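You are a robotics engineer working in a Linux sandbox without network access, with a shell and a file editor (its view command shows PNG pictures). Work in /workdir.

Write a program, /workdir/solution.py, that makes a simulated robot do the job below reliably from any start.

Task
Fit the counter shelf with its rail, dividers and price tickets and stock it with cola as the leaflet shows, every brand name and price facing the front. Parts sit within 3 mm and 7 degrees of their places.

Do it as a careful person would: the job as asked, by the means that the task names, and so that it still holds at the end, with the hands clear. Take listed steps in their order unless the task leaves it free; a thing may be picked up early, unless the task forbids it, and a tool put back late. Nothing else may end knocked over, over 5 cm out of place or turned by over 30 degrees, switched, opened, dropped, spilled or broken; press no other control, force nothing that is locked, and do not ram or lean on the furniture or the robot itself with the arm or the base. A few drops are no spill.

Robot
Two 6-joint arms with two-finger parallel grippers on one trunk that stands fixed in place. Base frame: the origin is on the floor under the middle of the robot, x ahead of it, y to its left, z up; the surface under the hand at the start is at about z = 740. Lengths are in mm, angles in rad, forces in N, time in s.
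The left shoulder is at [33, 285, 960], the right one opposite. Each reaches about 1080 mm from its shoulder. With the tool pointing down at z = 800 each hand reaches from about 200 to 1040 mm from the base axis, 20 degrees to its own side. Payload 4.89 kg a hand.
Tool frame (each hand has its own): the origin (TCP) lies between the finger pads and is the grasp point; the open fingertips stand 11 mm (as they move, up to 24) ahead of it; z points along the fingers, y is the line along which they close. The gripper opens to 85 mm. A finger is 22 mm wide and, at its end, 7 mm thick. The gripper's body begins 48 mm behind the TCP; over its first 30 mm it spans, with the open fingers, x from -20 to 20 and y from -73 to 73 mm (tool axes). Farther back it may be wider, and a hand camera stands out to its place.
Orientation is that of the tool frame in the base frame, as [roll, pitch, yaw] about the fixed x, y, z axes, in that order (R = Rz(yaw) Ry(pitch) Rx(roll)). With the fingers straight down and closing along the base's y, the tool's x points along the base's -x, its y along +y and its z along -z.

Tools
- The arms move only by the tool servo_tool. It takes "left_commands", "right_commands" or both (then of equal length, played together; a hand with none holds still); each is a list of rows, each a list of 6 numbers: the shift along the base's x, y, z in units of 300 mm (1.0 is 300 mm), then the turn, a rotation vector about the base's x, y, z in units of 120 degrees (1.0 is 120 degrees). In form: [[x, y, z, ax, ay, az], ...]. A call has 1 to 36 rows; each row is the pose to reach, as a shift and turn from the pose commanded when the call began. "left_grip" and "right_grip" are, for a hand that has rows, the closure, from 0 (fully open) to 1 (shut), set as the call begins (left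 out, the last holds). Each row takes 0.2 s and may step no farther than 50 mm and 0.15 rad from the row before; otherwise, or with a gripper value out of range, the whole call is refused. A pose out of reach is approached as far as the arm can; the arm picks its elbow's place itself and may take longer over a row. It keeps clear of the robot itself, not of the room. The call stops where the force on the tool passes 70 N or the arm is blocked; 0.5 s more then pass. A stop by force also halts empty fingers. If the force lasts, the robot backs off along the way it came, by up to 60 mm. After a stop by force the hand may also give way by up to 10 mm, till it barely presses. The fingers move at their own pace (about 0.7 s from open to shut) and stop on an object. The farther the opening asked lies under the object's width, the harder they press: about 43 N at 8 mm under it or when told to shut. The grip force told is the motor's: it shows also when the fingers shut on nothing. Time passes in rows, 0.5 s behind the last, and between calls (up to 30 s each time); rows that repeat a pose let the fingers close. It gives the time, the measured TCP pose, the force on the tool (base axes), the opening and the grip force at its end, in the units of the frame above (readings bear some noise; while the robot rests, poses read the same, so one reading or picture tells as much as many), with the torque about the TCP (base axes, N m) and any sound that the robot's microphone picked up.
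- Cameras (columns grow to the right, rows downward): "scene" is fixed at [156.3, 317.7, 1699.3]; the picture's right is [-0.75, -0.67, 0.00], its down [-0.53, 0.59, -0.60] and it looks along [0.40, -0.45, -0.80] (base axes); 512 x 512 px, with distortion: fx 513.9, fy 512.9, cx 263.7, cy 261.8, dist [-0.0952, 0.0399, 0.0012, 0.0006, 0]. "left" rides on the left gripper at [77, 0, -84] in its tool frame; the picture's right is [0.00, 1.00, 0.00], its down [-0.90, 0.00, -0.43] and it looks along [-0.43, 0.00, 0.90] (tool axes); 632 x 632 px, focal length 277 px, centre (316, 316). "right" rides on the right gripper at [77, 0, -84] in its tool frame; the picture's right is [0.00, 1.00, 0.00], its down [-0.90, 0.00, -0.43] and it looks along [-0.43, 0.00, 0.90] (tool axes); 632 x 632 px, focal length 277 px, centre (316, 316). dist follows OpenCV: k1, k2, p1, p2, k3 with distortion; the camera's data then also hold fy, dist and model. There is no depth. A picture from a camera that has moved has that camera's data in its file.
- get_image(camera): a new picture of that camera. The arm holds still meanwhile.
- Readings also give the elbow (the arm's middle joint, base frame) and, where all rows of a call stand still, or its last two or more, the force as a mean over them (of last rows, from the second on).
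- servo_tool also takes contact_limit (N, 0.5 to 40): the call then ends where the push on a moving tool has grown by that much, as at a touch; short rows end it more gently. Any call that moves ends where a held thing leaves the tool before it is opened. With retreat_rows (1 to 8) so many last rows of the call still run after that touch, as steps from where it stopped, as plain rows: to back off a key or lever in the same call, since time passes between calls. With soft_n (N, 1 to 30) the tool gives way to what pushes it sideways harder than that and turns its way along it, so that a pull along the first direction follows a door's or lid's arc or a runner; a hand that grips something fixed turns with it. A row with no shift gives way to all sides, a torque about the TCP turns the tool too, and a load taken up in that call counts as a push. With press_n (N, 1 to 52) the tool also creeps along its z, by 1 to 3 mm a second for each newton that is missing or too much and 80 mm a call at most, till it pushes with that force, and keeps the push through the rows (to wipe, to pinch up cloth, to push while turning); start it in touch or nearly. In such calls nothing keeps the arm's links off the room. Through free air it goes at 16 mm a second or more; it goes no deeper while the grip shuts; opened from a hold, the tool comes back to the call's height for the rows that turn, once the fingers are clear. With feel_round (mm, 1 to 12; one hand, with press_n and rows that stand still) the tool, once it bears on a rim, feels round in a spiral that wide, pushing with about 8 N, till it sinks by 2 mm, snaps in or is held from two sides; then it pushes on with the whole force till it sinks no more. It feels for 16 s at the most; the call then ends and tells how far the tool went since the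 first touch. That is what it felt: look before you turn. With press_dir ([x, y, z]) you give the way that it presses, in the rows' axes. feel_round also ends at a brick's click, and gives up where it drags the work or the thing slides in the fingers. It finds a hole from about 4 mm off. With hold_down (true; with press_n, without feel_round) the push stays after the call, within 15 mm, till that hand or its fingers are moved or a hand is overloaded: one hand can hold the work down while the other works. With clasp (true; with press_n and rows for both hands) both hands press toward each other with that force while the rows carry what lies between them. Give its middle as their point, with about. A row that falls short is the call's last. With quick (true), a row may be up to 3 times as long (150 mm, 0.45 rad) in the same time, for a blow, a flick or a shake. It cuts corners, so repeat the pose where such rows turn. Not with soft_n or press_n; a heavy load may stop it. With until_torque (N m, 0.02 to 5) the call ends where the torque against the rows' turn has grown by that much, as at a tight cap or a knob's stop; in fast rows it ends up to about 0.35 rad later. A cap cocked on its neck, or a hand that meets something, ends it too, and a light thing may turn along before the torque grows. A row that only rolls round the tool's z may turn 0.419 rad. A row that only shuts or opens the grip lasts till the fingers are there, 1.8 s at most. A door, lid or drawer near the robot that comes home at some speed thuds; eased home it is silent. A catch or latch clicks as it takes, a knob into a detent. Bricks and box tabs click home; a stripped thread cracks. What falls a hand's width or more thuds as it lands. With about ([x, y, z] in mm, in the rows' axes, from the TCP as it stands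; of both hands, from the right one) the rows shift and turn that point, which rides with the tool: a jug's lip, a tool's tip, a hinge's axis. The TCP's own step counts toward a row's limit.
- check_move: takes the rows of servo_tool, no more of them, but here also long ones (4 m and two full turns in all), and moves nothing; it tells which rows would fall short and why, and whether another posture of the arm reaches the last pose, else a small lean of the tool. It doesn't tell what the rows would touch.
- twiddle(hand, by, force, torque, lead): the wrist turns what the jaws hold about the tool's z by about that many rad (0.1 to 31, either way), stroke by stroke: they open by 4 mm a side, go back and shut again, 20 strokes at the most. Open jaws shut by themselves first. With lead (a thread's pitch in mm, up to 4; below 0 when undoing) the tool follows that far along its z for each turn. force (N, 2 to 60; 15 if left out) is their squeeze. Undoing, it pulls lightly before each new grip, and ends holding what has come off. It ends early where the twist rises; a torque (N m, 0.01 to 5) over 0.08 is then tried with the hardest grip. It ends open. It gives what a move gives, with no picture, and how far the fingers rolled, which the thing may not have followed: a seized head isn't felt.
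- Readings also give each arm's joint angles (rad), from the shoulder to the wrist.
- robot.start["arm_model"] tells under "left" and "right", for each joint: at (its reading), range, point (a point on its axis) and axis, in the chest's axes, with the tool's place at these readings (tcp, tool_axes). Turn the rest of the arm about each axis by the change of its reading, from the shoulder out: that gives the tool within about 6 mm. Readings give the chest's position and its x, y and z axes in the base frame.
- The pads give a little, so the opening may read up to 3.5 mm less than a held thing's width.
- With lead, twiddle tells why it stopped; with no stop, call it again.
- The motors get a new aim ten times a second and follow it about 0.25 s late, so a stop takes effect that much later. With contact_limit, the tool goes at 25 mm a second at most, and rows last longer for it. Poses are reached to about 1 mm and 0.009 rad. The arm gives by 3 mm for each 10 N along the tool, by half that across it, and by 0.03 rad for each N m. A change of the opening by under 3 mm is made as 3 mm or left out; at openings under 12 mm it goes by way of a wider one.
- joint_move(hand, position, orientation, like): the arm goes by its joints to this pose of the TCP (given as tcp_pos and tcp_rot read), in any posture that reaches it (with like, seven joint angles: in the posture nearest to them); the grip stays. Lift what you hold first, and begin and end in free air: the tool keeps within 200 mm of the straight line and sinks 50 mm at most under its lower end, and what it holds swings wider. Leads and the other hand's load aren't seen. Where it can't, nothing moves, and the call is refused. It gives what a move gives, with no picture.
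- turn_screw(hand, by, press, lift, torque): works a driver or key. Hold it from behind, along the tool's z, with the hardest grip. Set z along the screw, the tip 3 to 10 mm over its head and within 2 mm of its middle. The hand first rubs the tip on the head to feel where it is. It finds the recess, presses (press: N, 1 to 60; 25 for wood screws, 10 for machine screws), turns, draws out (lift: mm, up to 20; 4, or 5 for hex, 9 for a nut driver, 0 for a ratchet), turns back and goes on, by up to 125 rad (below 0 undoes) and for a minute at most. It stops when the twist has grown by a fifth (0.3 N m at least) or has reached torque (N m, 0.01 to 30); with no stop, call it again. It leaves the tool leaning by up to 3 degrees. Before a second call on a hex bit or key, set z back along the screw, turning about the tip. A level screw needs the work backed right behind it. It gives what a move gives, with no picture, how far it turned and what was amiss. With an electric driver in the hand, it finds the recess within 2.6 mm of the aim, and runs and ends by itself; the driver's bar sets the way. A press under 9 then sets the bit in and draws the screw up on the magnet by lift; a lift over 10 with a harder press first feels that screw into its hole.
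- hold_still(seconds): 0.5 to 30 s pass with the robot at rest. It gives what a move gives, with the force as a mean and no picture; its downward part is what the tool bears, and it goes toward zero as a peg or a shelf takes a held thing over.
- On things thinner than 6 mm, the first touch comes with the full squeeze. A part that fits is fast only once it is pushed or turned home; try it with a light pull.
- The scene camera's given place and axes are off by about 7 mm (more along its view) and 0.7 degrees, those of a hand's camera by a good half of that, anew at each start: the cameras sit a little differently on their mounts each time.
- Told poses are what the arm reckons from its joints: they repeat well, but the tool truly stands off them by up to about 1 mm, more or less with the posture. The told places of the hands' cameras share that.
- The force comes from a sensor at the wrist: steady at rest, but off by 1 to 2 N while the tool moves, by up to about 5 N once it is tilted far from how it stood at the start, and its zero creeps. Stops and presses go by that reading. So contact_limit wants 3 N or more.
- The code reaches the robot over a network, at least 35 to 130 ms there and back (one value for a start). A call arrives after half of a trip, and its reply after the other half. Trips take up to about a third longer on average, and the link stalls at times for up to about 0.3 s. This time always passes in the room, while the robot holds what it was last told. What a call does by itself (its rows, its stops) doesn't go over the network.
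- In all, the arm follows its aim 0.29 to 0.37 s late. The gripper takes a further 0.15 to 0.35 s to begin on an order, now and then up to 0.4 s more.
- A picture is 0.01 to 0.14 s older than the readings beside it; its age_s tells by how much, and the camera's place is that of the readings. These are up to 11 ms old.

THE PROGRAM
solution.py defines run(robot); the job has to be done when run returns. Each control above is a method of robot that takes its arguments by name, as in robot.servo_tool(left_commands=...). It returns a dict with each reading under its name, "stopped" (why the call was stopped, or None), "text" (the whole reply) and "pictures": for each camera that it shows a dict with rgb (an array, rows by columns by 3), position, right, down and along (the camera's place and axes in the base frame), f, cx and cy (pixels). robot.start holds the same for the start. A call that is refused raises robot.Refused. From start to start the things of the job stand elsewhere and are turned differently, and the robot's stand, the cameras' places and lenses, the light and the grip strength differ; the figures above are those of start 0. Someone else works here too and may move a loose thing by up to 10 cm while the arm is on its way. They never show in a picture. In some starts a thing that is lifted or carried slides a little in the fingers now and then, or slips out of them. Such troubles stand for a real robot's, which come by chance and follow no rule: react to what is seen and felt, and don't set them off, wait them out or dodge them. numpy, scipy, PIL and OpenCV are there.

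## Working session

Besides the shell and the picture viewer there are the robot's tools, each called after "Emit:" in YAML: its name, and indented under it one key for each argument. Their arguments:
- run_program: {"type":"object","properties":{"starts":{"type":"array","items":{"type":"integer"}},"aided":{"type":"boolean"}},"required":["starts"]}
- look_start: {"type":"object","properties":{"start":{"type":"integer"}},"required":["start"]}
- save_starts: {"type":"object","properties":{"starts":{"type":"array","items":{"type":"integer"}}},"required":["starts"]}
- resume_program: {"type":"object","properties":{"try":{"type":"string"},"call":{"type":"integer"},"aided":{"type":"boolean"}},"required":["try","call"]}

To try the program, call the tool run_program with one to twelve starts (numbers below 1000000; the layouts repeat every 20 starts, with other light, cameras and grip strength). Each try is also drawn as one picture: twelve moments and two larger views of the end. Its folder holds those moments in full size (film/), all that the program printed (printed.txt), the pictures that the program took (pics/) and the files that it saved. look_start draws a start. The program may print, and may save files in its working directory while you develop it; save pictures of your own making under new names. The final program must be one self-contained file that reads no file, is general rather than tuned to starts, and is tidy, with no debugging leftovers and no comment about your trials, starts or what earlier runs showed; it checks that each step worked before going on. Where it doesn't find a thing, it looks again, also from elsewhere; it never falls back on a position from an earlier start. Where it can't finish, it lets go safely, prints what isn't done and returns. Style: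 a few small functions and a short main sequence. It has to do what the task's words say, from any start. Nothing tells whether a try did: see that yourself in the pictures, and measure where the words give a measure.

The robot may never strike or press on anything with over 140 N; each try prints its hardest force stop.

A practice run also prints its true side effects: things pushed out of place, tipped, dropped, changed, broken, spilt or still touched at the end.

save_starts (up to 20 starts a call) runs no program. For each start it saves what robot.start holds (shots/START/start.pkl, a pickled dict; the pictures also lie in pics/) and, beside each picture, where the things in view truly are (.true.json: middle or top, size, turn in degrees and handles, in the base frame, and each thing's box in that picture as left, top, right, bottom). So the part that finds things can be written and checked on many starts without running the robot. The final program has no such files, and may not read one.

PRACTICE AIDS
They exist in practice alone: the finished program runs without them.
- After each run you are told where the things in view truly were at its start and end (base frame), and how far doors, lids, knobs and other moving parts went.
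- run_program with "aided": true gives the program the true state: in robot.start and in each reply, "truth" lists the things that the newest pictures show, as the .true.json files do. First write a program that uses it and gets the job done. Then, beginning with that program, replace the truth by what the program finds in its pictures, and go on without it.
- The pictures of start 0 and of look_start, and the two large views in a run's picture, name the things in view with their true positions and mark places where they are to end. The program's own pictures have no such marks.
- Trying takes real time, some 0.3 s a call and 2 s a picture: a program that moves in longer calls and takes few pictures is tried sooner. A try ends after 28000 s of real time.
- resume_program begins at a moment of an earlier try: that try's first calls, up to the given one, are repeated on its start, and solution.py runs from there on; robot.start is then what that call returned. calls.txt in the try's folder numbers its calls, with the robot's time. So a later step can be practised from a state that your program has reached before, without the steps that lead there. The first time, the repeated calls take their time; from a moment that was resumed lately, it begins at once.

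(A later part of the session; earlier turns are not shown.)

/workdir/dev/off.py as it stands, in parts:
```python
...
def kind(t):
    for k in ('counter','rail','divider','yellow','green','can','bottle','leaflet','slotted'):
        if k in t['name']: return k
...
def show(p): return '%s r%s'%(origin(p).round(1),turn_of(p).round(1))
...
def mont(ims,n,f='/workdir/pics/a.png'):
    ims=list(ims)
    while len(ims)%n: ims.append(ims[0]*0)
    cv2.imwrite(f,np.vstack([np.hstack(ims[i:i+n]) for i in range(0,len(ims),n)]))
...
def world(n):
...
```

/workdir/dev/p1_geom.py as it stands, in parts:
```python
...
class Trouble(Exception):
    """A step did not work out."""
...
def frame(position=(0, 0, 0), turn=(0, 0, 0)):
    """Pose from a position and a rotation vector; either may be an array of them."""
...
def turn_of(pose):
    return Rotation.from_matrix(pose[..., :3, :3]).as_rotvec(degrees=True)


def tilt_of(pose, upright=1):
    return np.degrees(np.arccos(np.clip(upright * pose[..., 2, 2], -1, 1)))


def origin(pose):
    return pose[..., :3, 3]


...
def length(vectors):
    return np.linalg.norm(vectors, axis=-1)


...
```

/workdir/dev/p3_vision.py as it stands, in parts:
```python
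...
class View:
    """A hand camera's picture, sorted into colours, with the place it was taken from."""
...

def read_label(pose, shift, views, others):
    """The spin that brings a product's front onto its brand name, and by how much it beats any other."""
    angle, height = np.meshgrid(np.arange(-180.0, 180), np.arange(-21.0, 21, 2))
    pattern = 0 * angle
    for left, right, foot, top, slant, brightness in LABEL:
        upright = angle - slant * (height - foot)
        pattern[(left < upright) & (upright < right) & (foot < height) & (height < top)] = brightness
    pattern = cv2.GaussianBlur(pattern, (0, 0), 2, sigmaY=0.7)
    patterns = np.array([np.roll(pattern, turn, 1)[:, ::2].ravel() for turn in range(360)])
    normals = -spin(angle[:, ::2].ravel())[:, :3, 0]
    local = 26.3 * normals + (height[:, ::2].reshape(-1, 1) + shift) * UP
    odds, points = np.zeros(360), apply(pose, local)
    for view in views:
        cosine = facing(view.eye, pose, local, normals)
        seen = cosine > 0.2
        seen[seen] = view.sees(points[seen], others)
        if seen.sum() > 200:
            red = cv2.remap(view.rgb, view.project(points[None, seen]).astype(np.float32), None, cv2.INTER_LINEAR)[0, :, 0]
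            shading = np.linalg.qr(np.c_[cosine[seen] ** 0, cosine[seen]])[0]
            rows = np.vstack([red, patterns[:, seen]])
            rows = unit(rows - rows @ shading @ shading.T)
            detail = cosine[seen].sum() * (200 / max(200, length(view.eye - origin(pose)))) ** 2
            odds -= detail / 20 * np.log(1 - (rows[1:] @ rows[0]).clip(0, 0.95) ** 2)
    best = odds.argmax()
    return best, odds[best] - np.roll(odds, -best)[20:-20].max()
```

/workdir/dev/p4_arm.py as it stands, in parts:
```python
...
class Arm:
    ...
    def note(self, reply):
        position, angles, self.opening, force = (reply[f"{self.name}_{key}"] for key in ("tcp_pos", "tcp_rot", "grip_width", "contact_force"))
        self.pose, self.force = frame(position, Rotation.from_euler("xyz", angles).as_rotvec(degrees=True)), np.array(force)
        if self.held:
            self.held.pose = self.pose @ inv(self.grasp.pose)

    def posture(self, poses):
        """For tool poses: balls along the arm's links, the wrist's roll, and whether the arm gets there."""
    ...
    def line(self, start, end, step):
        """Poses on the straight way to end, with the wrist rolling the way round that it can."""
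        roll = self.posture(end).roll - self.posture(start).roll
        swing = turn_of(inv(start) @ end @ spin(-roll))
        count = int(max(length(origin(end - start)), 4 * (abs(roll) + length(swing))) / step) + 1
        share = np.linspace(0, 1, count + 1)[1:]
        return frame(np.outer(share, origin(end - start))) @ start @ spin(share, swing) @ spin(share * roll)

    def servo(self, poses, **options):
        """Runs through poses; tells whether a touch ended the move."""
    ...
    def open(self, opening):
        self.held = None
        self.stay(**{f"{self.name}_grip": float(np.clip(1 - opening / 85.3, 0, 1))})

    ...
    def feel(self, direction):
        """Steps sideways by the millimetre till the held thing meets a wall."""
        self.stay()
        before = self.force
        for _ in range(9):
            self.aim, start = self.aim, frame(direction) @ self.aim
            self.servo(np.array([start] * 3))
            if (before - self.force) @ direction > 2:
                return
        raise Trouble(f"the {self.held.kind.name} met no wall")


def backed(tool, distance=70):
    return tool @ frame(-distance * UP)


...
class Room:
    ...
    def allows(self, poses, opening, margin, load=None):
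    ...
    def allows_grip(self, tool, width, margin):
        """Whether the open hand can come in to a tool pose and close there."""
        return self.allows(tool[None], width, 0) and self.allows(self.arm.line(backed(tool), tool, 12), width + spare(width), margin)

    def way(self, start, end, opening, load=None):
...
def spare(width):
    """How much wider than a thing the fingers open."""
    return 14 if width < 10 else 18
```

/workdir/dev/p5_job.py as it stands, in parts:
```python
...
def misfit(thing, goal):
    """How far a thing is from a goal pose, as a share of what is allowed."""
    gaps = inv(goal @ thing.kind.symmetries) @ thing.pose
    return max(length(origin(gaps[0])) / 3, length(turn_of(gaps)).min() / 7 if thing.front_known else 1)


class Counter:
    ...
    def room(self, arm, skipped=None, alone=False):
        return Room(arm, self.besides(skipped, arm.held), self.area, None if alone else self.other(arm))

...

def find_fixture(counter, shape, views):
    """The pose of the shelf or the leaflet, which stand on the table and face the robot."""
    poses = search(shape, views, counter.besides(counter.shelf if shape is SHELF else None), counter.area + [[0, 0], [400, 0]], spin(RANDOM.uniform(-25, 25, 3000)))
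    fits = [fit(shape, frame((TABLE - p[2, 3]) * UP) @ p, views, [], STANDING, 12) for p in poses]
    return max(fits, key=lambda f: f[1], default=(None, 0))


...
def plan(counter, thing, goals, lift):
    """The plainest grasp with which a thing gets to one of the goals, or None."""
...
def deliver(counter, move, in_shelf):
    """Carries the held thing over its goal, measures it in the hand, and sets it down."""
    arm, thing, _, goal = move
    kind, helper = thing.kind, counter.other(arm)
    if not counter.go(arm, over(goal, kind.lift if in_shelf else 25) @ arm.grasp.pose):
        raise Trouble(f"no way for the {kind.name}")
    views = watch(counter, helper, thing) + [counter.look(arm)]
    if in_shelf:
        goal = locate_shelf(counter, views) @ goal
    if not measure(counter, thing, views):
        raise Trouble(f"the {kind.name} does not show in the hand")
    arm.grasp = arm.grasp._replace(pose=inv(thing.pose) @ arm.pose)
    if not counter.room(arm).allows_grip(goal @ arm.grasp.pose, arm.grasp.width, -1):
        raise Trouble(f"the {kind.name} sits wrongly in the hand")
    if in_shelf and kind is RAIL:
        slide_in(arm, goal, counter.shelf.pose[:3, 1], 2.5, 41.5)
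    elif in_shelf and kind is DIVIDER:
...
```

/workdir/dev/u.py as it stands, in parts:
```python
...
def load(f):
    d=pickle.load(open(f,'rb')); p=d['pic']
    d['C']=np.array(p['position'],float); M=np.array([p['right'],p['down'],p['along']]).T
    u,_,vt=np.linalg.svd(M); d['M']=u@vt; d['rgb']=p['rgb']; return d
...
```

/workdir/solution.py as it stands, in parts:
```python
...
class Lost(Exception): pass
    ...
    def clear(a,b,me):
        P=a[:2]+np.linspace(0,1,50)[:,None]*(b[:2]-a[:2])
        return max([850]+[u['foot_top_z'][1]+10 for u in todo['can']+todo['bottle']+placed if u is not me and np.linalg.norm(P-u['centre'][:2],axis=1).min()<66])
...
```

```bash
cd /workdir && cat > dev/t9.py <<'EOF'
from off import *
for n in map(int,sys.argv[1:]):
    c=world(n); out=[]
    for place in PLACES:
        goal=c.goal(place); t0=time.time()
        things=sorted((t for t in c.things if t.kind is place.kind and not any(length(origin(c.goal(p)-t.pose))<10 for p in PLACES)),key=lambda t:length(origin(t.pose-goal)))
        if place.kind is not COLA_BOTTLE: things[0].pose=goal; continue
        for t in things:
            m=plan(c,t,goal@t.kind.symmetries,t.kind.lift)
            if m: break
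        tool=m.thing.pose@m.grasp.pose; room=c.room(m.arm); op=m.grasp.width+spare(m.grasp.width)
        w=room.way(m.arm.rest,backed(tool),op)
        print(n,show(t.pose),show(backed(tool)),m.arm.posture(backed(tool)).roll,w is not None, m.arm.posture(m.arm.line(m.arm.rest,backed(tool),12)).reached.mean())
        m.thing.pose=m.goal
EOF
python dev/t9.py 2 16
```

```text
2 [873. 123. 838.] r[  0.   0. 137.] [ 873.   123.  1008.5] r[-167.5   66.     0. ] -148.1540171960083 False 0.9855072463768116
2 [546. 185. 838.] r[  0.   0. -88.] [ 546.   185.  1008.5] r[-125.  -129.5   -0. ] 76.57978995482424 True 1.0
2 [639. 268. 838.] r[  -0.   -0. -177.] [ 639.   268.  1008.5] r[-177.8  -28.2   -0. ] 160.2358304063538 True 1.0
2 [765. 340. 838.] r[  -0.   -0. -170.] [ 765.   340.  1008.5] r[175.7  39.   -0. ] 159.41980639308187 True 1.0
16 [689. 242. 838.] r[  0.   0. 148.] [ 689.   242.  1008.5] r[173.  -49.6   0. ] -151.97158299617456 True 1.0
16 [941. 206. 838.] r[ -0.  -0. -92.] [ 936.2  226.8 1005.7] r[104.4 131.3 -13.7] 76.68423269238943 False 0.9777777777777777
16 [583. 259. 838.] r[  0.   0. -17.] [ 583.   259.  1008.5] r[ 26.6 178.   -0. ] 14.064512580889016 True 1.0
16 [797. 408. 838.] r[  0.   0. 107.] [ 797.   408.  1008.5] r[ 144.7 -107.1    0. ] -97.45985281371303 True 1.0
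```

```bash
cd /workdir && cat > dev/t9.py <<'EOF'
from off import *
c=world(2); a=c.arms[0]; print(a.base)
e=frame((873,123,1008.5),(-167.5,66,0)); L=a.line(a.rest,e,12); p=a.posture(L)
print(p.reached.astype(int)); print(p.roll.round())
for z in (938,960,1000,1008,1020): print(z,a.posture(frame((873,123,z),(-167.5,66,0))).reached)
EOF
python dev/t9.py
```

```text
[ 59.9 419.9 959.8]
[1 1 1 1 1 1 1 1 1 1 1 1 1 1 1 1 1 1 1 1 1 1 1 1 1 1 1 1 1 1 1 1 1 1 1 1 1
 1 1 1 1 1 1 1 1 1 1 1 1 1 1 1 1 1 1 1 1 1 1 1 1 1 1 1 1 1 1 1 0]
[  20.   17.   14.   12.    9.    6.    3.    0.   -3.   -5.   -8.  -11.
  -14.  -16.  -19.  -22.  -24.  -27.  -29.  -32.  -35.  -37.  -40.  -42.
  -45.  -47.  -50.  -52.  -55.  -57.  -60.  -62.  -65.  -67.  -70.  -72.
  -74.  -77.  -79.  -82.  -84.  -86.  -89.  -91.  -93.  -96.  -98. -100.
 -103. -105. -107. -110. -112. -114. -117. -119. -121. -123. -126. -128.
 -130. -132. -135. -137. -139. -141. -144. -146. -148.]
938 True
960 True
1000 True
1008 False
1020 False
```

```bash
cd /workdir && python - <<'EOF'
import re
p='dev/p4_arm.py'; s=open(p).read()
s=s.replace("""            self.aim, start = self.aim, frame(direction) @ self.aim
            self.servo(np.array([start] * 3))
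""","""            self.servo(np.array([frame(direction) @ self.aim] * 3))
""")
s=s.replace("""        return self.allows(tool[None], width, 0) and self.allows(self.arm.line(backed(tool), tool, 12), width + spare(width), margin)
""","""        way_in = np.array([backed(tool, distance) for distance in range(0, 71, 10)])
        return self.allows(way_in[:1], width, 0) and self.allows(way_in, width + spare(width), margin)
""")
open(p,'w').write(s)
EOF
cat > dev/tail.py <<'EOF'


# ================================================================ DEV TAIL
import pickle as _pk, time as _tm, traceback as _tb, zlib as _zl
_T0 = _tm.time()
_LOGFILE = 'log.txt'
_P = None
def _log(*a):
    print('[%d %.0fs %.0fs]' % (_P.n if _P else 0, _P.clock if _P else 0, _tm.time() - _T0), *a, file=open(_LOGFILE, 'a'))
def _show(p): return '%s r%s' % (origin(p).round(1), turn_of(p).round(1))
class _Proxy:
    def __init__(s, robot, record=True):
        s.r = robot; s.start = robot.start; s.Refused = robot.Refused; s.n = 0; s.clock = 0; s.truth = list(robot.start.get('truth') or [])
        s.f = open('calls.pkl', 'wb') if record else None
        if s.f: _pk.dump(('start', {}, robot.start), s.f)
    def __getattr__(s, name):
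        def call(**kw):
            rep = getattr(s.r, name)(**kw); s.n += 1; s.clock = rep.get('clock', s.clock)
            if rep.get('truth'): s.truth = rep['truth']
            if s.f: _pk.dump((name, kw, rep), s.f); s.f.flush()
            if rep.get('stopped'): _log('  stopped:', rep['stopped'], {k: v for k, v in rep.items() if 'contact_force' in k})
            return rep
        return call
def _err(thing):
    name = thing.kind.name.split()[0] if thing.kind else 'counter'
    ts = [t for t in _P.truth if name in t['name']]
    if not ts: return ''
    c = origin(thing.pose) + (50 * UP if name == 'counter' else 0)
    t = min(ts, key=lambda t: length(np.subtract(t['centre'], c)))
    yaw = np.degrees(np.arctan2(thing.pose[1, 0], thing.pose[0, 0])) - t['yaw'] - (0 if name == 'divider' else 90)
    m = 180 if name in ('rail', 'divider') else 360
    return 'ERR %s yaw %.1f tilt %.1f/%s' % ((c - t['centre']).round(1), (yaw + m / 2) % m - m / 2, tilt_of(thing.pose), t['tilt'])
def _wrap(name, after=None, before=None):
    f = globals()[name]
    def g(*a, **k):
        if before: before(*a, **k)
        r = f(*a, **k)
        if after: after(r, *a, **k)
        return r
    globals()[name] = g
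_View = View.__init__
def _vinit(s, picture, *a):
    _View(s, picture, *a); s.raw = picture['rgb']; s.n = _P.n if _P else 0
View.__init__ = _vinit
_last = {}
_wrap('fit', lambda r, *a, **k: _last.update(support=r[1]))
_wrap('read_label', lambda r, *a: _last.update(label=(int(r[0]), round(float(r[1]), 1))))
_wrap('judge', lambda r, *a: _last.setdefault('scores', []).append((round(float(_last['support']), 2), round(float(r[1]), 2))))
_wrap('measure', lambda r, c, t, v, *a: _log('  measure', t.kind.name, r, _show(t.pose), _last.get('scores'), _last.get('label', ''), len(v), _err(t)), lambda *a: _last.clear())
_wrap('locate_shelf', lambda r, c, v: _log('  shelf', _show(c.shelf.pose), '%.2f' % _last['support'], _err(c.shelf)))
_wrap('find_fixture', lambda r, c, s, v: _log('  fixture', 'shelf' if s is SHELF else 'other', r[0] is not None and _show(r[0]), '%.2f' % r[1]))
_wrap('survey', lambda r, c: _log('SURVEYED', c.area.tolist(), _show(c.shelf.pose), _err(c.shelf), [_show(a.mount) for a in c.arms], len(c.things), 'things'), lambda c: _log('SURVEY'))
_wrap('plan', lambda r, c, t, *a: _log('PLAN', t.kind.name, _show(t.pose), r and (r.arm.name, 'tilts %d %d' % (tilt_of(t.pose @ r.grasp.pose, -1), tilt_of(r.goal @ r.grasp.pose, -1)), float(r.grasp.width), _show(r.goal))))
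_wrap('take', lambda r, c, m: _log('  taken', _show(m.thing.pose), '%.2f' % _last['support'], m.arm.opening, _err(m.thing)))
_wrap('deliver', lambda r, c, m, *a: _log('DELIVERED', m.thing.kind.name, [round(float(misfit(m.thing, c.goal(p))), 2) for p in PLACES if p.kind is m.thing.kind and length(origin(c.goal(p) - m.thing.pose)) < 30]))
_Trouble = Trouble.__init__
def _tinit(s, *a):
    _Trouble(s, *a); _log('TROUBLE', *a, {k: (round(float(v), 2) if k == 'support' else v) for k, v in _last.items()})
Trouble.__init__ = _tinit
_run = run
def run(robot, record=True):
    global _P
    _P = _Proxy(robot, record)
    try: _run(_P)
    except Exception:
        _log(_tb.format_exc()); raise
    _log('END')
EOF
cat > dev/mk.sh <<'EOF'
#!/bin/bash
cd /workdir; cat dev/p[1-5]_*.py dev/tail.py "$@" > solution.py; python -c "import solution" && wc -l solution.py
EOF
chmod +x dev/mk.sh; cat > dev/x_short.py <<'EOF'
_n=[0]
_tinit0=Trouble.__init__
def _tinit2(s,*a):
    _tinit0(s,*a); _n[0]+=1
    if _n[0]>=3: raise RuntimeError('dev stop')
Trouble.__init__=_tinit2
EOF
dev/mk.sh dev/x_short.py
```

```text
1120 solution.py
```

Emit:
run_program:
  starts: [1]
  aided: true

```text
start 1: the program crashed; ended at 216 s after 97 calls; force stops 0; side effects: cs rail is still touched; picture: runs/012_start1/film.png
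truly, at the start (base frame, mm): front rail middle [376.0, 28.0, 770.0], turned -92.0 degrees; shelf divider middle [344.0, 122.0, 778.0], turned -92.0 degrees; shelf divider middle [337.0, -62.0, 778.0], turned -92.0 degrees; shelf divider middle [308.0, 131.0, 778.0], turned -92.0 degrees; yellow price ticket middle [299.0, -109.0, 773.0], turned -92.0 degrees; green price ticket middle [302.0, -14.0, 773.0], turned -92.0 degrees; small cola bottle middle [682.0, 313.0, 838.0], turned 76.0 degrees; small cola bottle middle [694.0, 151.0, 838.0], turned 142.0 degrees; small cola bottle middle [602.0, 386.0, 838.0], turned 4.0 degrees; small cola bottle middle [519.0, 263.0, 838.0], turned -75.0 degrees; slim cola can middle [614.0, -279.0, 807.0], turned 41.0 degrees; slim cola can middle [639.0, -394.0, 807.0], turned 44.0 degrees; slim cola can middle [340.0, -280.0, 807.0], turned 17.0 degrees; slim cola can middle [485.0, -419.0, 807.0], turned -102.0 degrees; counter shelf middle [527.0, 0.0, 790.0], turned -90.0 degrees; slotted block middle [340.0, 30.0, 750.0], turned -92.0 degrees
truly, at the end (base frame, mm): front rail middle [480.0, 0.0, 851.0], turned -90.0 degrees; shelf divider middle [343.0, 122.0, 778.0], turned -92.0 degrees; shelf divider middle [336.0, -62.0, 778.0], turned -92.0 degrees; shelf divider middle [307.0, 131.0, 778.0], turned -92.0 degrees; yellow price ticket middle [298.0, -109.0, 773.0], turned -92.0 degrees; green price ticket middle [302.0, -14.0, 773.0], turned -92.0 degrees; small cola bottle middle [682.0, 313.0, 838.0], turned 76.0 degrees; small cola bottle middle [694.0, 151.0, 838.0], turned 142.0 degrees; small cola bottle middle [602.0, 386.0, 838.0], turned 4.0 degrees; small cola bottle middle [519.0, 263.0, 838.0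], turned -75.0 degrees; slim cola can middle [614.0, -279.0, 807.0], turned 41.0 degrees; slim cola can middle [639.0, -394.0, 807.0], turned 44.0 degrees; slim cola can middle [340.0, -280.0, 807.0], turned 17.0 degrees; slim cola can middle [485.0, -419.0, 807.0], turned -102.0 degrees; counter shelf middle [527.0, 0.0, 790.0], turned -90.0 degrees; slotted block middle [339.0, 30.0, 750.0], turned -92.0 degrees
the rail does not go down
no rail can be gripped
Traceback (most recent call last):
  File "solution.py", line 1111, in run
    try: _run(_P)
         ~~~~^^^^
  File "solution.py", line 1043, in run
    advance(counter, place)
    ~~~~~~~^^^^^^^^^^^^^^^^
  File "solution.py", line 1007, in advance
    raise Trouble(f"no {place.kind.name} can be gripped")
          ~~~~~~~^^^^^^^^^^^^^^^^^^^^^^^^^^^^^^^^^^^^^^^^
  File "solution.py", line 1119, in _tinit2
    if _n[0]>=3: raise RuntimeError('dev stop')
                 ^^^^^^^^^^^^^^^^^^^^^^^^^^^^^^
RuntimeError: dev stop
```

```bash
cd /workdir && cat runs/012_start1/log.txt; ls -la runs/012_start1 | head -20
```

```text
[4 8s 6s] SURVEY
[18 29s 27s]   fixture shelf [525.7  -2.8 740. ] r[-0.  -0.  -0.4] 0.45
[43 79s 74s]   measure bottle True [682.5 313.7 837.5] r[  0.    0.3 164.2] [(0.53, 0.48), (0.53, 0.48)] (293, 24.5) 14 ERR [ 0.5  0.7 -0.5] yaw -1.8 tilt 0.2/0
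[43 79s 75s]   measure bottle True [693.4 151.5 837.6] r[  -0.6   -0.  -127. ] [(0.54, 0.47), (0.54, 0.48)] (143, 47.2) 14 ERR [-0.6  0.5 -0.4] yaw 1.0 tilt 0.5/0
[43 79s 76s]   measure bottle True [519.2 263.1 837.3] r[-0.5  0.2 13.2] [(0.56, 0.46), (0.56, 0.46)] (59, 109.3) 14 ERR [ 0.2  0.1 -0.7] yaw -1.8 tilt 0.5/0
[43 79s 76s]   measure bottle True [601.8 385.7 837.6] r[-0.1  0.8 92.7] [(0.58, 0.49), (0.57, 0.51)] (251, 22.4) 14 ERR [-0.2 -0.3 -0.4] yaw -1.3 tilt 0.7/0
[43 79s 81s]   measure can True [ 614.2 -278.5  807.3] r[-3.000e-01  1.000e-01  1.314e+02] [(0.73, 0.68), (0.74, 0.69)] (71, 64.7) 14 ERR [0.2 0.5 0.3] yaw 0.4 tilt 0.3/0
[43 79s 82s]   measure can True [ 340.4 -279.1  807.1] r[-0.000e+00 -1.000e-01  1.075e+02] [(0.61, 0.54), (0.61, 0.55)] (96, 34.3) 14 ERR [0.4 0.9 0.1] yaw 0.5 tilt 0.0/0
[43 79s 82s]   measure can True [ 638.6 -394.   807.4] r[ -0.5   0.4 134.3] [(0.65, 0.59), (0.66, 0.6)] (202, 35.2) 14 ERR [-0.4 -0.   0.4] yaw 0.3 tilt 0.5/0
[43 79s 83s]   measure can True [ 484.9 -419.3  806.9] r[ -0.1  -0.1 -12.7] [(0.65, 0.5), (0.65, 0.51)] (96, 25.1) 14 ERR [-0.1 -0.3 -0.1] yaw -0.7 tilt 0.2/0
[43 79s 88s]   measure rail True [375.   28.9 770.2] r[ 0.1  2.6 -2.2] [(0.74, 0.68), (0.74, 0.68)]  14 ERR [-1.   0.9  0.2] yaw -0.2 tilt 2.6/0
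[43 79s 93s]   measure divider True [343.7 122.  778. ] r[ 0.1 -0.4 87.7] [(0.49, 0.34), (0.49, 0.34)]  14 ERR [-0.3 -0.   0. ] yaw -0.3 tilt 0.3/0
[43 79s 93s]   measure divider True [309.3 131.5 777.6] r[-2.  -2.1 87.9] [(0.39, 0.24), (0.39, 0.23)]  14 ERR [ 1.3  0.5 -0.4] yaw -0.1 tilt 2.6/0
[43 79s 93s]   measure divider True [339.3 -61.9 777.9] r[  4.2  -4.3 -92.1] [(0.35, 0.22), (0.35, 0.22)]  14 ERR [ 2.3  0.1 -0.1] yaw -0.2 tilt 5.4/0
[43 79s 98s]   measure yellow ticket True [ 902.4 -673.3  826. ] r[ 1.6 -3.2 45.6] [(0.44, 0.41), (0.41, 0.38)]  14 ERR [ 603.4 -564.3   53. ] yaw 47.6 tilt 3.5/0
[43 79s 101s]   measure green ticket True [302.9 -13.7 772.6] r[-0.1 -1.2 -2.1] [(0.6, 0.46), (0.6, 0.46)]  14 ERR [ 0.9  0.3 -0.4] yaw -0.1 tilt 1.2/0
[43 79s 105s]   fixture other [910.2 -90.8 740. ] r[-0. -0. 31.] 0.27
[43 79s 105s] SURVEYED [[260.0, -720.0], [910.0, 690.0]] [5.271e+02 2.000e-01 7.400e+02] r[ 0. -0. -0.]  ['[3.6 3.3 7.5] r[-0.  -0.1  0.3]', '[0.  2.6 6. ] r[ 0.2  0.6 -0.2]'] 14 things
[43 79s 106s] PLAN rail [375.   28.9 770.2] r[ 0.1  2.6 -2.2] ('left', 'tilts 2 0', 5.0, '[4.823e+02 3.000e-01 7.925e+02] r[ 0. -0. -0.]')
[50 124s 134s]   taken [375.3  28.5 770.2] r[ 0.1  2.6 -2.1] 0.63 4.8 ERR [-0.7  0.5 -0.8] yaw -0.1 tilt 2.6/2
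[56 133s 146s]   shelf [5.268e+02 2.000e-01 7.400e+02] r[ 0. -0. -0.] 0.66 ERR [-0.2  0.2  0. ] yaw -0.0 tilt 0.0/0
[56 133s 146s]   measure rail True [4.722e+02 6.000e-01 8.463e+02] r[-0.1 -3.9 -0. ] [(0.92, 0.7), (0.91, 0.7)]  2 ERR [ 1.2  0.6 -1.7] yaw -0.0 tilt 3.9/0
[67 151s 164s]   stopped: stopped in row 5 (left hand): the force on the tool changed by as much as was asked; the commanded pose now lies on the row's line, as far along as the tool got {'left_contact_force': [0.2, 0.5, 0.3], 'right_contact_force': [1.1, 0.3, 0.3]}
[68 152s 166s]   stopped: stopped in row 3 (left hand): the force on the tool changed by as much as was asked; the commanded pose now lies on the row's line, as far along as the tool got {'left_contact_force': [0.9, -0.6, -0.5], 'right_contact_force': [0.9, 0.0, 0.4]}
[69 154s 168s]   stopped: stopped in row 4 (left hand): the force on the tool changed by as much as was asked; the commanded pose now lies on the row's line, as far along as the tool got {'left_contact_force': [1.1, 0.6, -0.6], 'right_contact_force': [0.4, 0.0, 0.7]}
[70 155s 169s] TROUBLE the rail does not go down {'support': 0.91, 'scores': [(0.92, 0.7), (0.91, 0.7)]}
[72 161s 175s] SURVEY
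[84 182s 199s]   measure bottle True [693.  321.2 830.8] r[ -0.2  -1.6 145.2] [(0.59, 0.25), (0.6, 0.31)] (18, 1.3) 4 ERR [11.   8.2 -7.2] yaw -20.8 tilt 1.3/0
[84 182s 199s]   measure bottle True [695.7 154.2 834.4] r[  -2.6   -0.7 -127. ] [(0.53, 0.42), (0.53, 0.42)] (30, 5.2) 4 ERR [ 1.7  3.2 -3.6] yaw 1.0 tilt 2.2/0
[84 182s 199s]   measure bottle True [522.7 266.8 833.8] r[-1.5  2.4 13.7] [(0.66, 0.48), (0.66, 0.48)] (0, 10.0) 4 ERR [ 3.7  3.8 -4.2] yaw -1.3 tilt 2.8/0
[84 182s 200s]   measure bottle False [601.8 385.7 837.6] r[-0.1  0.8 92.7] [(0.0, 0.0), (0.0, 0.0)]  4 ERR [-0.2 -0.3 -0.4] yaw -1.3 tilt 0.7/0
[84 182s 200s]   measure can True [ 614.4 -278.3  807.3] r[-1.000e-01 -0.000e+00  1.309e+02] [(0.63, 0.53), (0.62, 0.55)] (326, 9.5) 4 ERR [0.4 0.7 0.3] yaw -0.1 tilt 0.1/0
[84 182s 200s]   measure can True [ 340.4 -279.1  806.9] r[1.000e-01 0.000e+00 1.065e+02] [(0.58, 0.51), (0.58, 0.51)] (359, 14.7) 4 ERR [ 0.4  0.9 -0.1] yaw -0.5 tilt 0.1/0
[84 182s 200s]   measure can True [ 639.  -394.2  806.9] r[ -0.6   0.2 133.8] [(0.55, 0.47), (0.56, 0.48)] (2, 14.1) 4 ERR [-0.  -0.2 -0.1] yaw -0.2 tilt 0.5/0
[84 182s 200s]   measure can True [ 485.1 -419.3  806.7] r[ -0.1  -0.1 -12.3] [(0.63, 0.5), (0.64, 0.51)] (5, 17.8) 4 ERR [ 0.1 -0.3 -0.3] yaw -0.3 tilt 0.2/0
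[84 182s 200s]   measure divider True [343.3 122.3 777.4] r[-0.6  0.1 87.4] [(0.61, 0.46), (0.59, 0.44)]  4 ERR [ 0.3  0.3 -0.6] yaw -0.6 tilt 0.5/0
[84 182s 201s]   measure divider True [307.5 132.  777.6] r[-0.5  0.4 87.7] [(0.65, 0.49), (0.62, 0.47)]  4 ERR [ 0.5  1.  -0.4] yaw -0.3 tilt 0.6/0
[84 182s 201s]   measure divider True [336.8 -61.6 777.6] r[  1.6  -1.6 -92.2] [(0.67, 0.5), (0.66, 0.49)]  4 ERR [ 0.8  0.4 -0.4] yaw -0.2 tilt 2.0/0
[84 182s 201s]   measure yellow ticket True [ 894.  -677.6  825.5] r[ 0.4  0.2 44.6] [(0.54, 0.49), (0.39, 0.34)]  4 ERR [ 596.  -568.6   52.5] yaw 46.6 tilt 0.4/0
[84 182s 201s]   measure green ticket True [301.8 -14.  772.9] r[-0.4 -0.3 -2. ] [(0.82, 0.69), (0.8, 0.67)]  4 ERR [-0.2  0.  -0.1] yaw -0.0 tilt 0.5/0
[84 182s 206s]   fixture other [785.7  62.7 740. ] r[ 0.  -0.   3.5] 0.58
[84 182s 206s] SURVEYED [[260.0, -730.0], [900.0, 170.0]] [5.274e+02 2.000e-01 7.400e+02] r[ 0.  -0.  -0.1] ERR [0.4 0.2 0. ] yaw -0.1 tilt 0.0/0 ['[3.6 3.3 7.5] r[-0.  -0.1  0.3]', '[0.  2.6 6. ] r[ 0.2  0.6 -0.2]'] 13 things
[84 182s 206s] PLAN rail [481.9   1.2 849.9] r[-0.3  0.   0.1] None
[84 182s 210s] PLAN rail [481.9   1.2 849.9] r[-0.3  0.   0.1] None
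[84 182s 210s] TROUBLE no rail can be gripped {'support': 0.27, 'scores': [(0.82, 0.69), (0.8, 0.67), (0.49, 0.37), (0.03, 0.0), (0.06, 0.0), (0.17, 0.08), (0.12, 0.02), (0.02, 0.0), (0.02, 0.0), (0.0, 0.0), (0.12, 0.02), (0.04, 0.01), (0.07, 0.02), (0.0, 0.0), (0.19, 0.12), (0.22, 0.12), (0.23, 0.13), (0.18, 0.11), (0.16, 0.11), (0.01, 0.0), (0.08, 0.02), (0.06, 0.03), (0.11, 0.05), (0.16, 0.09), (0.04, 0.01), (0.01, 0.0)]}
[85 195s 220s] SURVEY
[97 216s 244s]   measure bottle True [694.4 321.9 830.2] r[ -0.2  -2.  145.2] [(0.63, 0.32), (0.56, 0.28)] (18, 1.3) 4 ERR [12.4  8.9 -7.8] yaw -20.7 tilt 1.5/0
[97 216s 244s]   measure bottle True [696.4 155.3 832.9] r[  -2.9   -0.6 -127.6] [(0.52, 0.4), (0.54, 0.45)] (348, 5.1) 4 ERR [ 2.4  4.3 -5.1] yaw 0.4 tilt 2.4/0
[97 216s 245s]   measure bottle True [523.5 267.5 833.3] r[-1.5  2.2 13.7] [(0.66, 0.46), (0.67, 0.47)] (358, 10.0) 4 ERR [ 4.5  4.5 -4.7] yaw -1.3 tilt 2.6/0
[97 216s 245s]   measure can True [ 614.3 -278.5  807.5] r[ -0.3   0.3 130.5] [(0.58, 0.49), (0.59, 0.5)] (8, 9.9) 4 ERR [0.3 0.5 0.5] yaw -0.5 tilt 0.3/0
[97 216s 245s]   measure can True [ 340.5 -279.3  807. ] r[ -0.    0.  106.4] [(0.55, 0.47), (0.55, 0.48)] (2, 15.1) 4 ERR [ 0.5  0.7 -0. ] yaw -0.6 tilt 0.0/0
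[97 216s 245s]   measure can True [ 638.7 -394.1  807.1] r[ -0.5   0.2 133.3] [(0.58, 0.5), (0.58, 0.51)] (335, 13.8) 4 ERR [-0.3 -0.1  0.1] yaw -0.7 tilt 0.4/0
[97 216s 245s]   measure can True [ 485.  -419.2  806.7] r[ -0.2  -0.1 -12.3] [(0.64, 0.51), (0.64, 0.51)] (0, 17.8) 4 ERR [ 0.  -0.2 -0.3] yaw -0.3 tilt 0.2/0
[97 216s 245s]   measure divider True [342.7 121.4 777.7] r[-0.1  1.  87.3] [(0.58, 0.46), (0.58, 0.46)]  4 ERR [-0.3 -0.6 -0.3] yaw -0.7 tilt 0.9/0
[97 216s 245s]   measure divider True [307.6 131.6 777.8] r[-0.6  0.6 87.6] [(0.62, 0.46), (0.64, 0.47)]  4 ERR [ 0.6  0.6 -0.2] yaw -0.4 tilt 0.7/0
[97 216s 246s]   measure divider True [337.  -61.7 777.9] r[  2.   -1.8 -92.1] [(0.64, 0.46), (0.66, 0.47)]  4 ERR [ 1.   0.3 -0.1] yaw -0.1 tilt 2.4/0
[97 216s 246s]   measure yellow ticket True [ 895.9 -675.5  826.1] r[-0.2  1.7 43.4] [(0.49, 0.45), (0.37, 0.32)]  4 ERR [ 597.9 -566.5   53.1] yaw 45.4 tilt 1.7/0
[97 216s 246s]   measure green ticket True [302.  -13.9 773.2] r[ 0.3 -0.7 -2.1] [(0.82, 0.71), (0.81, 0.71)]  4 ERR [-0.   0.1  0.2] yaw -0.1 tilt 0.8/0
[97 216s 248s]   measure bottle True [677.7 126.9 858.8] r[ 2.3 -1.1 41. ] [(0.43, 0.33), (0.43, 0.32)] (189, 4.3) 4 ERR [-16.3 -24.1  20.8] yaw 168.9 tilt 2.5/0
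[97 216s 249s]   fixture other [785.5  64.4 740. ] r[-0.  -0.   3.6] 0.55
[97 216s 249s] SURVEYED [[260.0, -720.0], [900.0, 170.0]] [5.272e+02 2.000e-01 7.400e+02] r[ 0. -0. -0.] ERR [ 0.2  0.2 -0. ] yaw -0.0 tilt 0.0/0 ['[3.6 3.3 7.5] r[-0.  -0.1  0.3]', '[0.  2.6 6. ] r[ 0.2  0.6 -0.2]'] 14 things
[97 216s 249s] PLAN rail [481.9   1.2 849.9] r[-0.3  0.   0.1] None
[97 216s 253s] PLAN rail [481.9   1.2 849.9] r[-0.3  0.   0.1] None
[97 216s 253s] TROUBLE no rail can be gripped {'support': 0.27, 'scores': [(0.43, 0.33), (0.43, 0.32)], 'label': (189, 4.3)}
[97 216s 253s] Traceback (most recent call last):
  File "solution.py", line 1111, in run
    try: _run(_P)
         ~~~~^^^^
  File "solution.py", line 1043, in run
    advance(counter, place)
    ~~~~~~~^^^^^^^^^^^^^^^^
  File "solution.py", line 1007, in advance
    raise Trouble(f"no {place.kind.name} can be gripped")
          ~~~~~~~^^^^^^^^^^^^^^^^^^^^^^^^^^^^^^^^^^^^^^^^
  File "solution.py", line 1119, in _tinit2
    if _n[0]>=3: raise RuntimeError('dev stop')
                 ^^^^^^^^^^^^^^^^^^^^^^^^^^^^^^
RuntimeError: dev stop

total 33996
drwxr-xr-x  4 agent agent     4096 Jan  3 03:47 .
drwxr-xr-x 28 agent agent     4096 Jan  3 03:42 ..
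-rw-r--r--  1 agent agent 33532381 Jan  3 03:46 calls.pkl
-rw-r--r--  1 agent agent     2053 Jan  1  1970 calls.txt
drwxr-xr-x  2 agent agent     4096 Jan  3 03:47 film
-rw-r--r--  1 agent agent  1180964 Jan  1  1970 film.png
-rw-r--r--  1 agent agent    10105 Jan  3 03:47 log.txt
drwxr-xr-x  2 agent agent     4096 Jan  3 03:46 pics
-rw-r--r--  1 agent agent      796 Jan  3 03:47 printed.txt
-rw-r--r--  1 agent agent    55113 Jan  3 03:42 solution.py
```

```bash
cd /workdir && cat >> dev/off.py <<'EOF'
np.set_printoptions(suppress=True,linewidth=200)
def calls(run):
    f=open(f'/workdir/runs/{run}/calls.pkl','rb'); out=[]
    try:
        while True: out.append(pickle.load(f))
    except EOFError: return out
def pics(run,ns,ncol,sc=.6,f='/workdir/pics/a.png'):
    C=calls(run); ims=[]
    for n in ns:
        im=list(C[n][2]['pictures'].values())[0]['rgb'][::-1,::-1,::-1]
        im=cv2.resize(im,None,fx=sc,fy=sc,interpolation=cv2.INTER_AREA if sc<1 else cv2.INTER_CUBIC); cv2.putText(im,'%d %s'%(n,C[n][1].get('camera','')),(5,15),0,.5,(0,0,255),2); ims.append(im)
    mont(ims,ncol,f)
EOF
sed -i 's/^_T0 = _tm.time()/_T0 = _tm.time(); np.set_printoptions(suppress=True, linewidth=200)/' dev/tail.py
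python - <<'EOF'
import sys; sys.path.insert(0,'dev')
from off import *
C=calls('012_start1')
print([(i,c[1]['camera']) for i,c in enumerate(C) if c[0]=='get_image'])
print([list(c[2].get('pictures',{})) for c in C[:4]])
for i in range(56,71): print(i,len(C[i][1].get('left_commands',[])),C[i][2].get('left_tcp_pos'),C[i][2].get('left_tcp_rot'),C[i][2].get('left_contact_force'),C[i][2].get('left_torque'))
ns=[i for i,c in enumerate(C) if c[0]=='get_image']
pics('012_start1',ns[:6]+[55,56],4,.7)
EOF
```

```text
[(6, 'left'), (8, 'left'), (10, 'left'), (13, 'right'), (15, 'right'), (17, 'right'), (21, 'left'), (24, 'left'), (26, 'left'), (29, 'left'), (33, 'right'), (36, 'right'), (38, 'right'), (41, 'right'), (47, 'left'), (55, 'right'), (56, 'left'), (74, 'right'), (76, 'right'), (78, 'right'), (82, 'right'), (87, 'right'), (89, 'right'), (91, 'right'), (95, 'right')]
[['scene', 'right', 'left'], [], [], []]
56 0 None None None None
57 7 [482.5, -2.4, 862.2] [-3.075, 0.042, 1.572] [-0.3, 0.3, -0.7] [-0.04, -0.04, 0.0]
58 3 [482.3, -2.4, 862.0] [-3.075, 0.042, 1.572] [-0.1, 0.6, -0.7] [-0.07, -0.01, 0.0]
59 3 [481.8, -1.1, 861.8] [-3.075, 0.042, 1.572] [0.0, 0.1, -0.7] [0.01, 0.0, -0.02]
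60 3 [482.0, -0.8, 862.3] [-3.075, 0.042, 1.572] [0.0, 0.1, -0.5] [-0.01, 0.0, -0.01]
61 3 [482.5, 0.3, 861.9] [-3.075, 0.042, 1.572] [-0.2, 0.0, -0.9] [0.01, -0.04, -0.01]
62 3 [481.8, 1.1, 862.2] [-3.075, 0.042, 1.572] [-0.4, 0.2, -1.0] [-0.03, -0.05, -0.01]
63 3 [482.3, 2.3, 862.0] [-3.075, 0.042, 1.572] [-0.2, 0.0, -0.7] [-0.01, -0.02, -0.01]
64 3 [481.5, 3.5, 861.6] [-3.075, 0.042, 1.572] [0.2, -0.9, -1.2] [0.02, 0.04, -0.01]
65 3 [481.8, 3.7, 862.1] [-3.075, 0.045, 1.574] [-0.1, -3.3, -0.7] [-0.09, 0.06, 0.04]
66 9 [481.4, 1.2, 854.6] [-3.074, 0.0, 1.576] [0.0, 0.5, -0.6] [-0.06, 0.02, 0.01]
67 13 [481.9, 1.1, 850.0] [-3.075, -0.004, 1.576] [0.2, 0.5, 0.3] [-0.01, -0.01, 0.05]
68 11 [482.5, 0.8, 848.8] [-3.076, -0.007, 1.582] [0.9, -0.6, -0.5] [0.15, 0.0, 0.01]
69 11 [482.5, 0.6, 847.1] [-3.074, 0.0, 1.579] [1.1, 0.6, -0.6] [-0.07, -0.05, 0.2]
70 4 [481.8, 0.8, 877.8] [-3.074, 0.005, 1.573] [-0.1, 0.3, -0.8] [-0.02, 0.0, -0.01]
```

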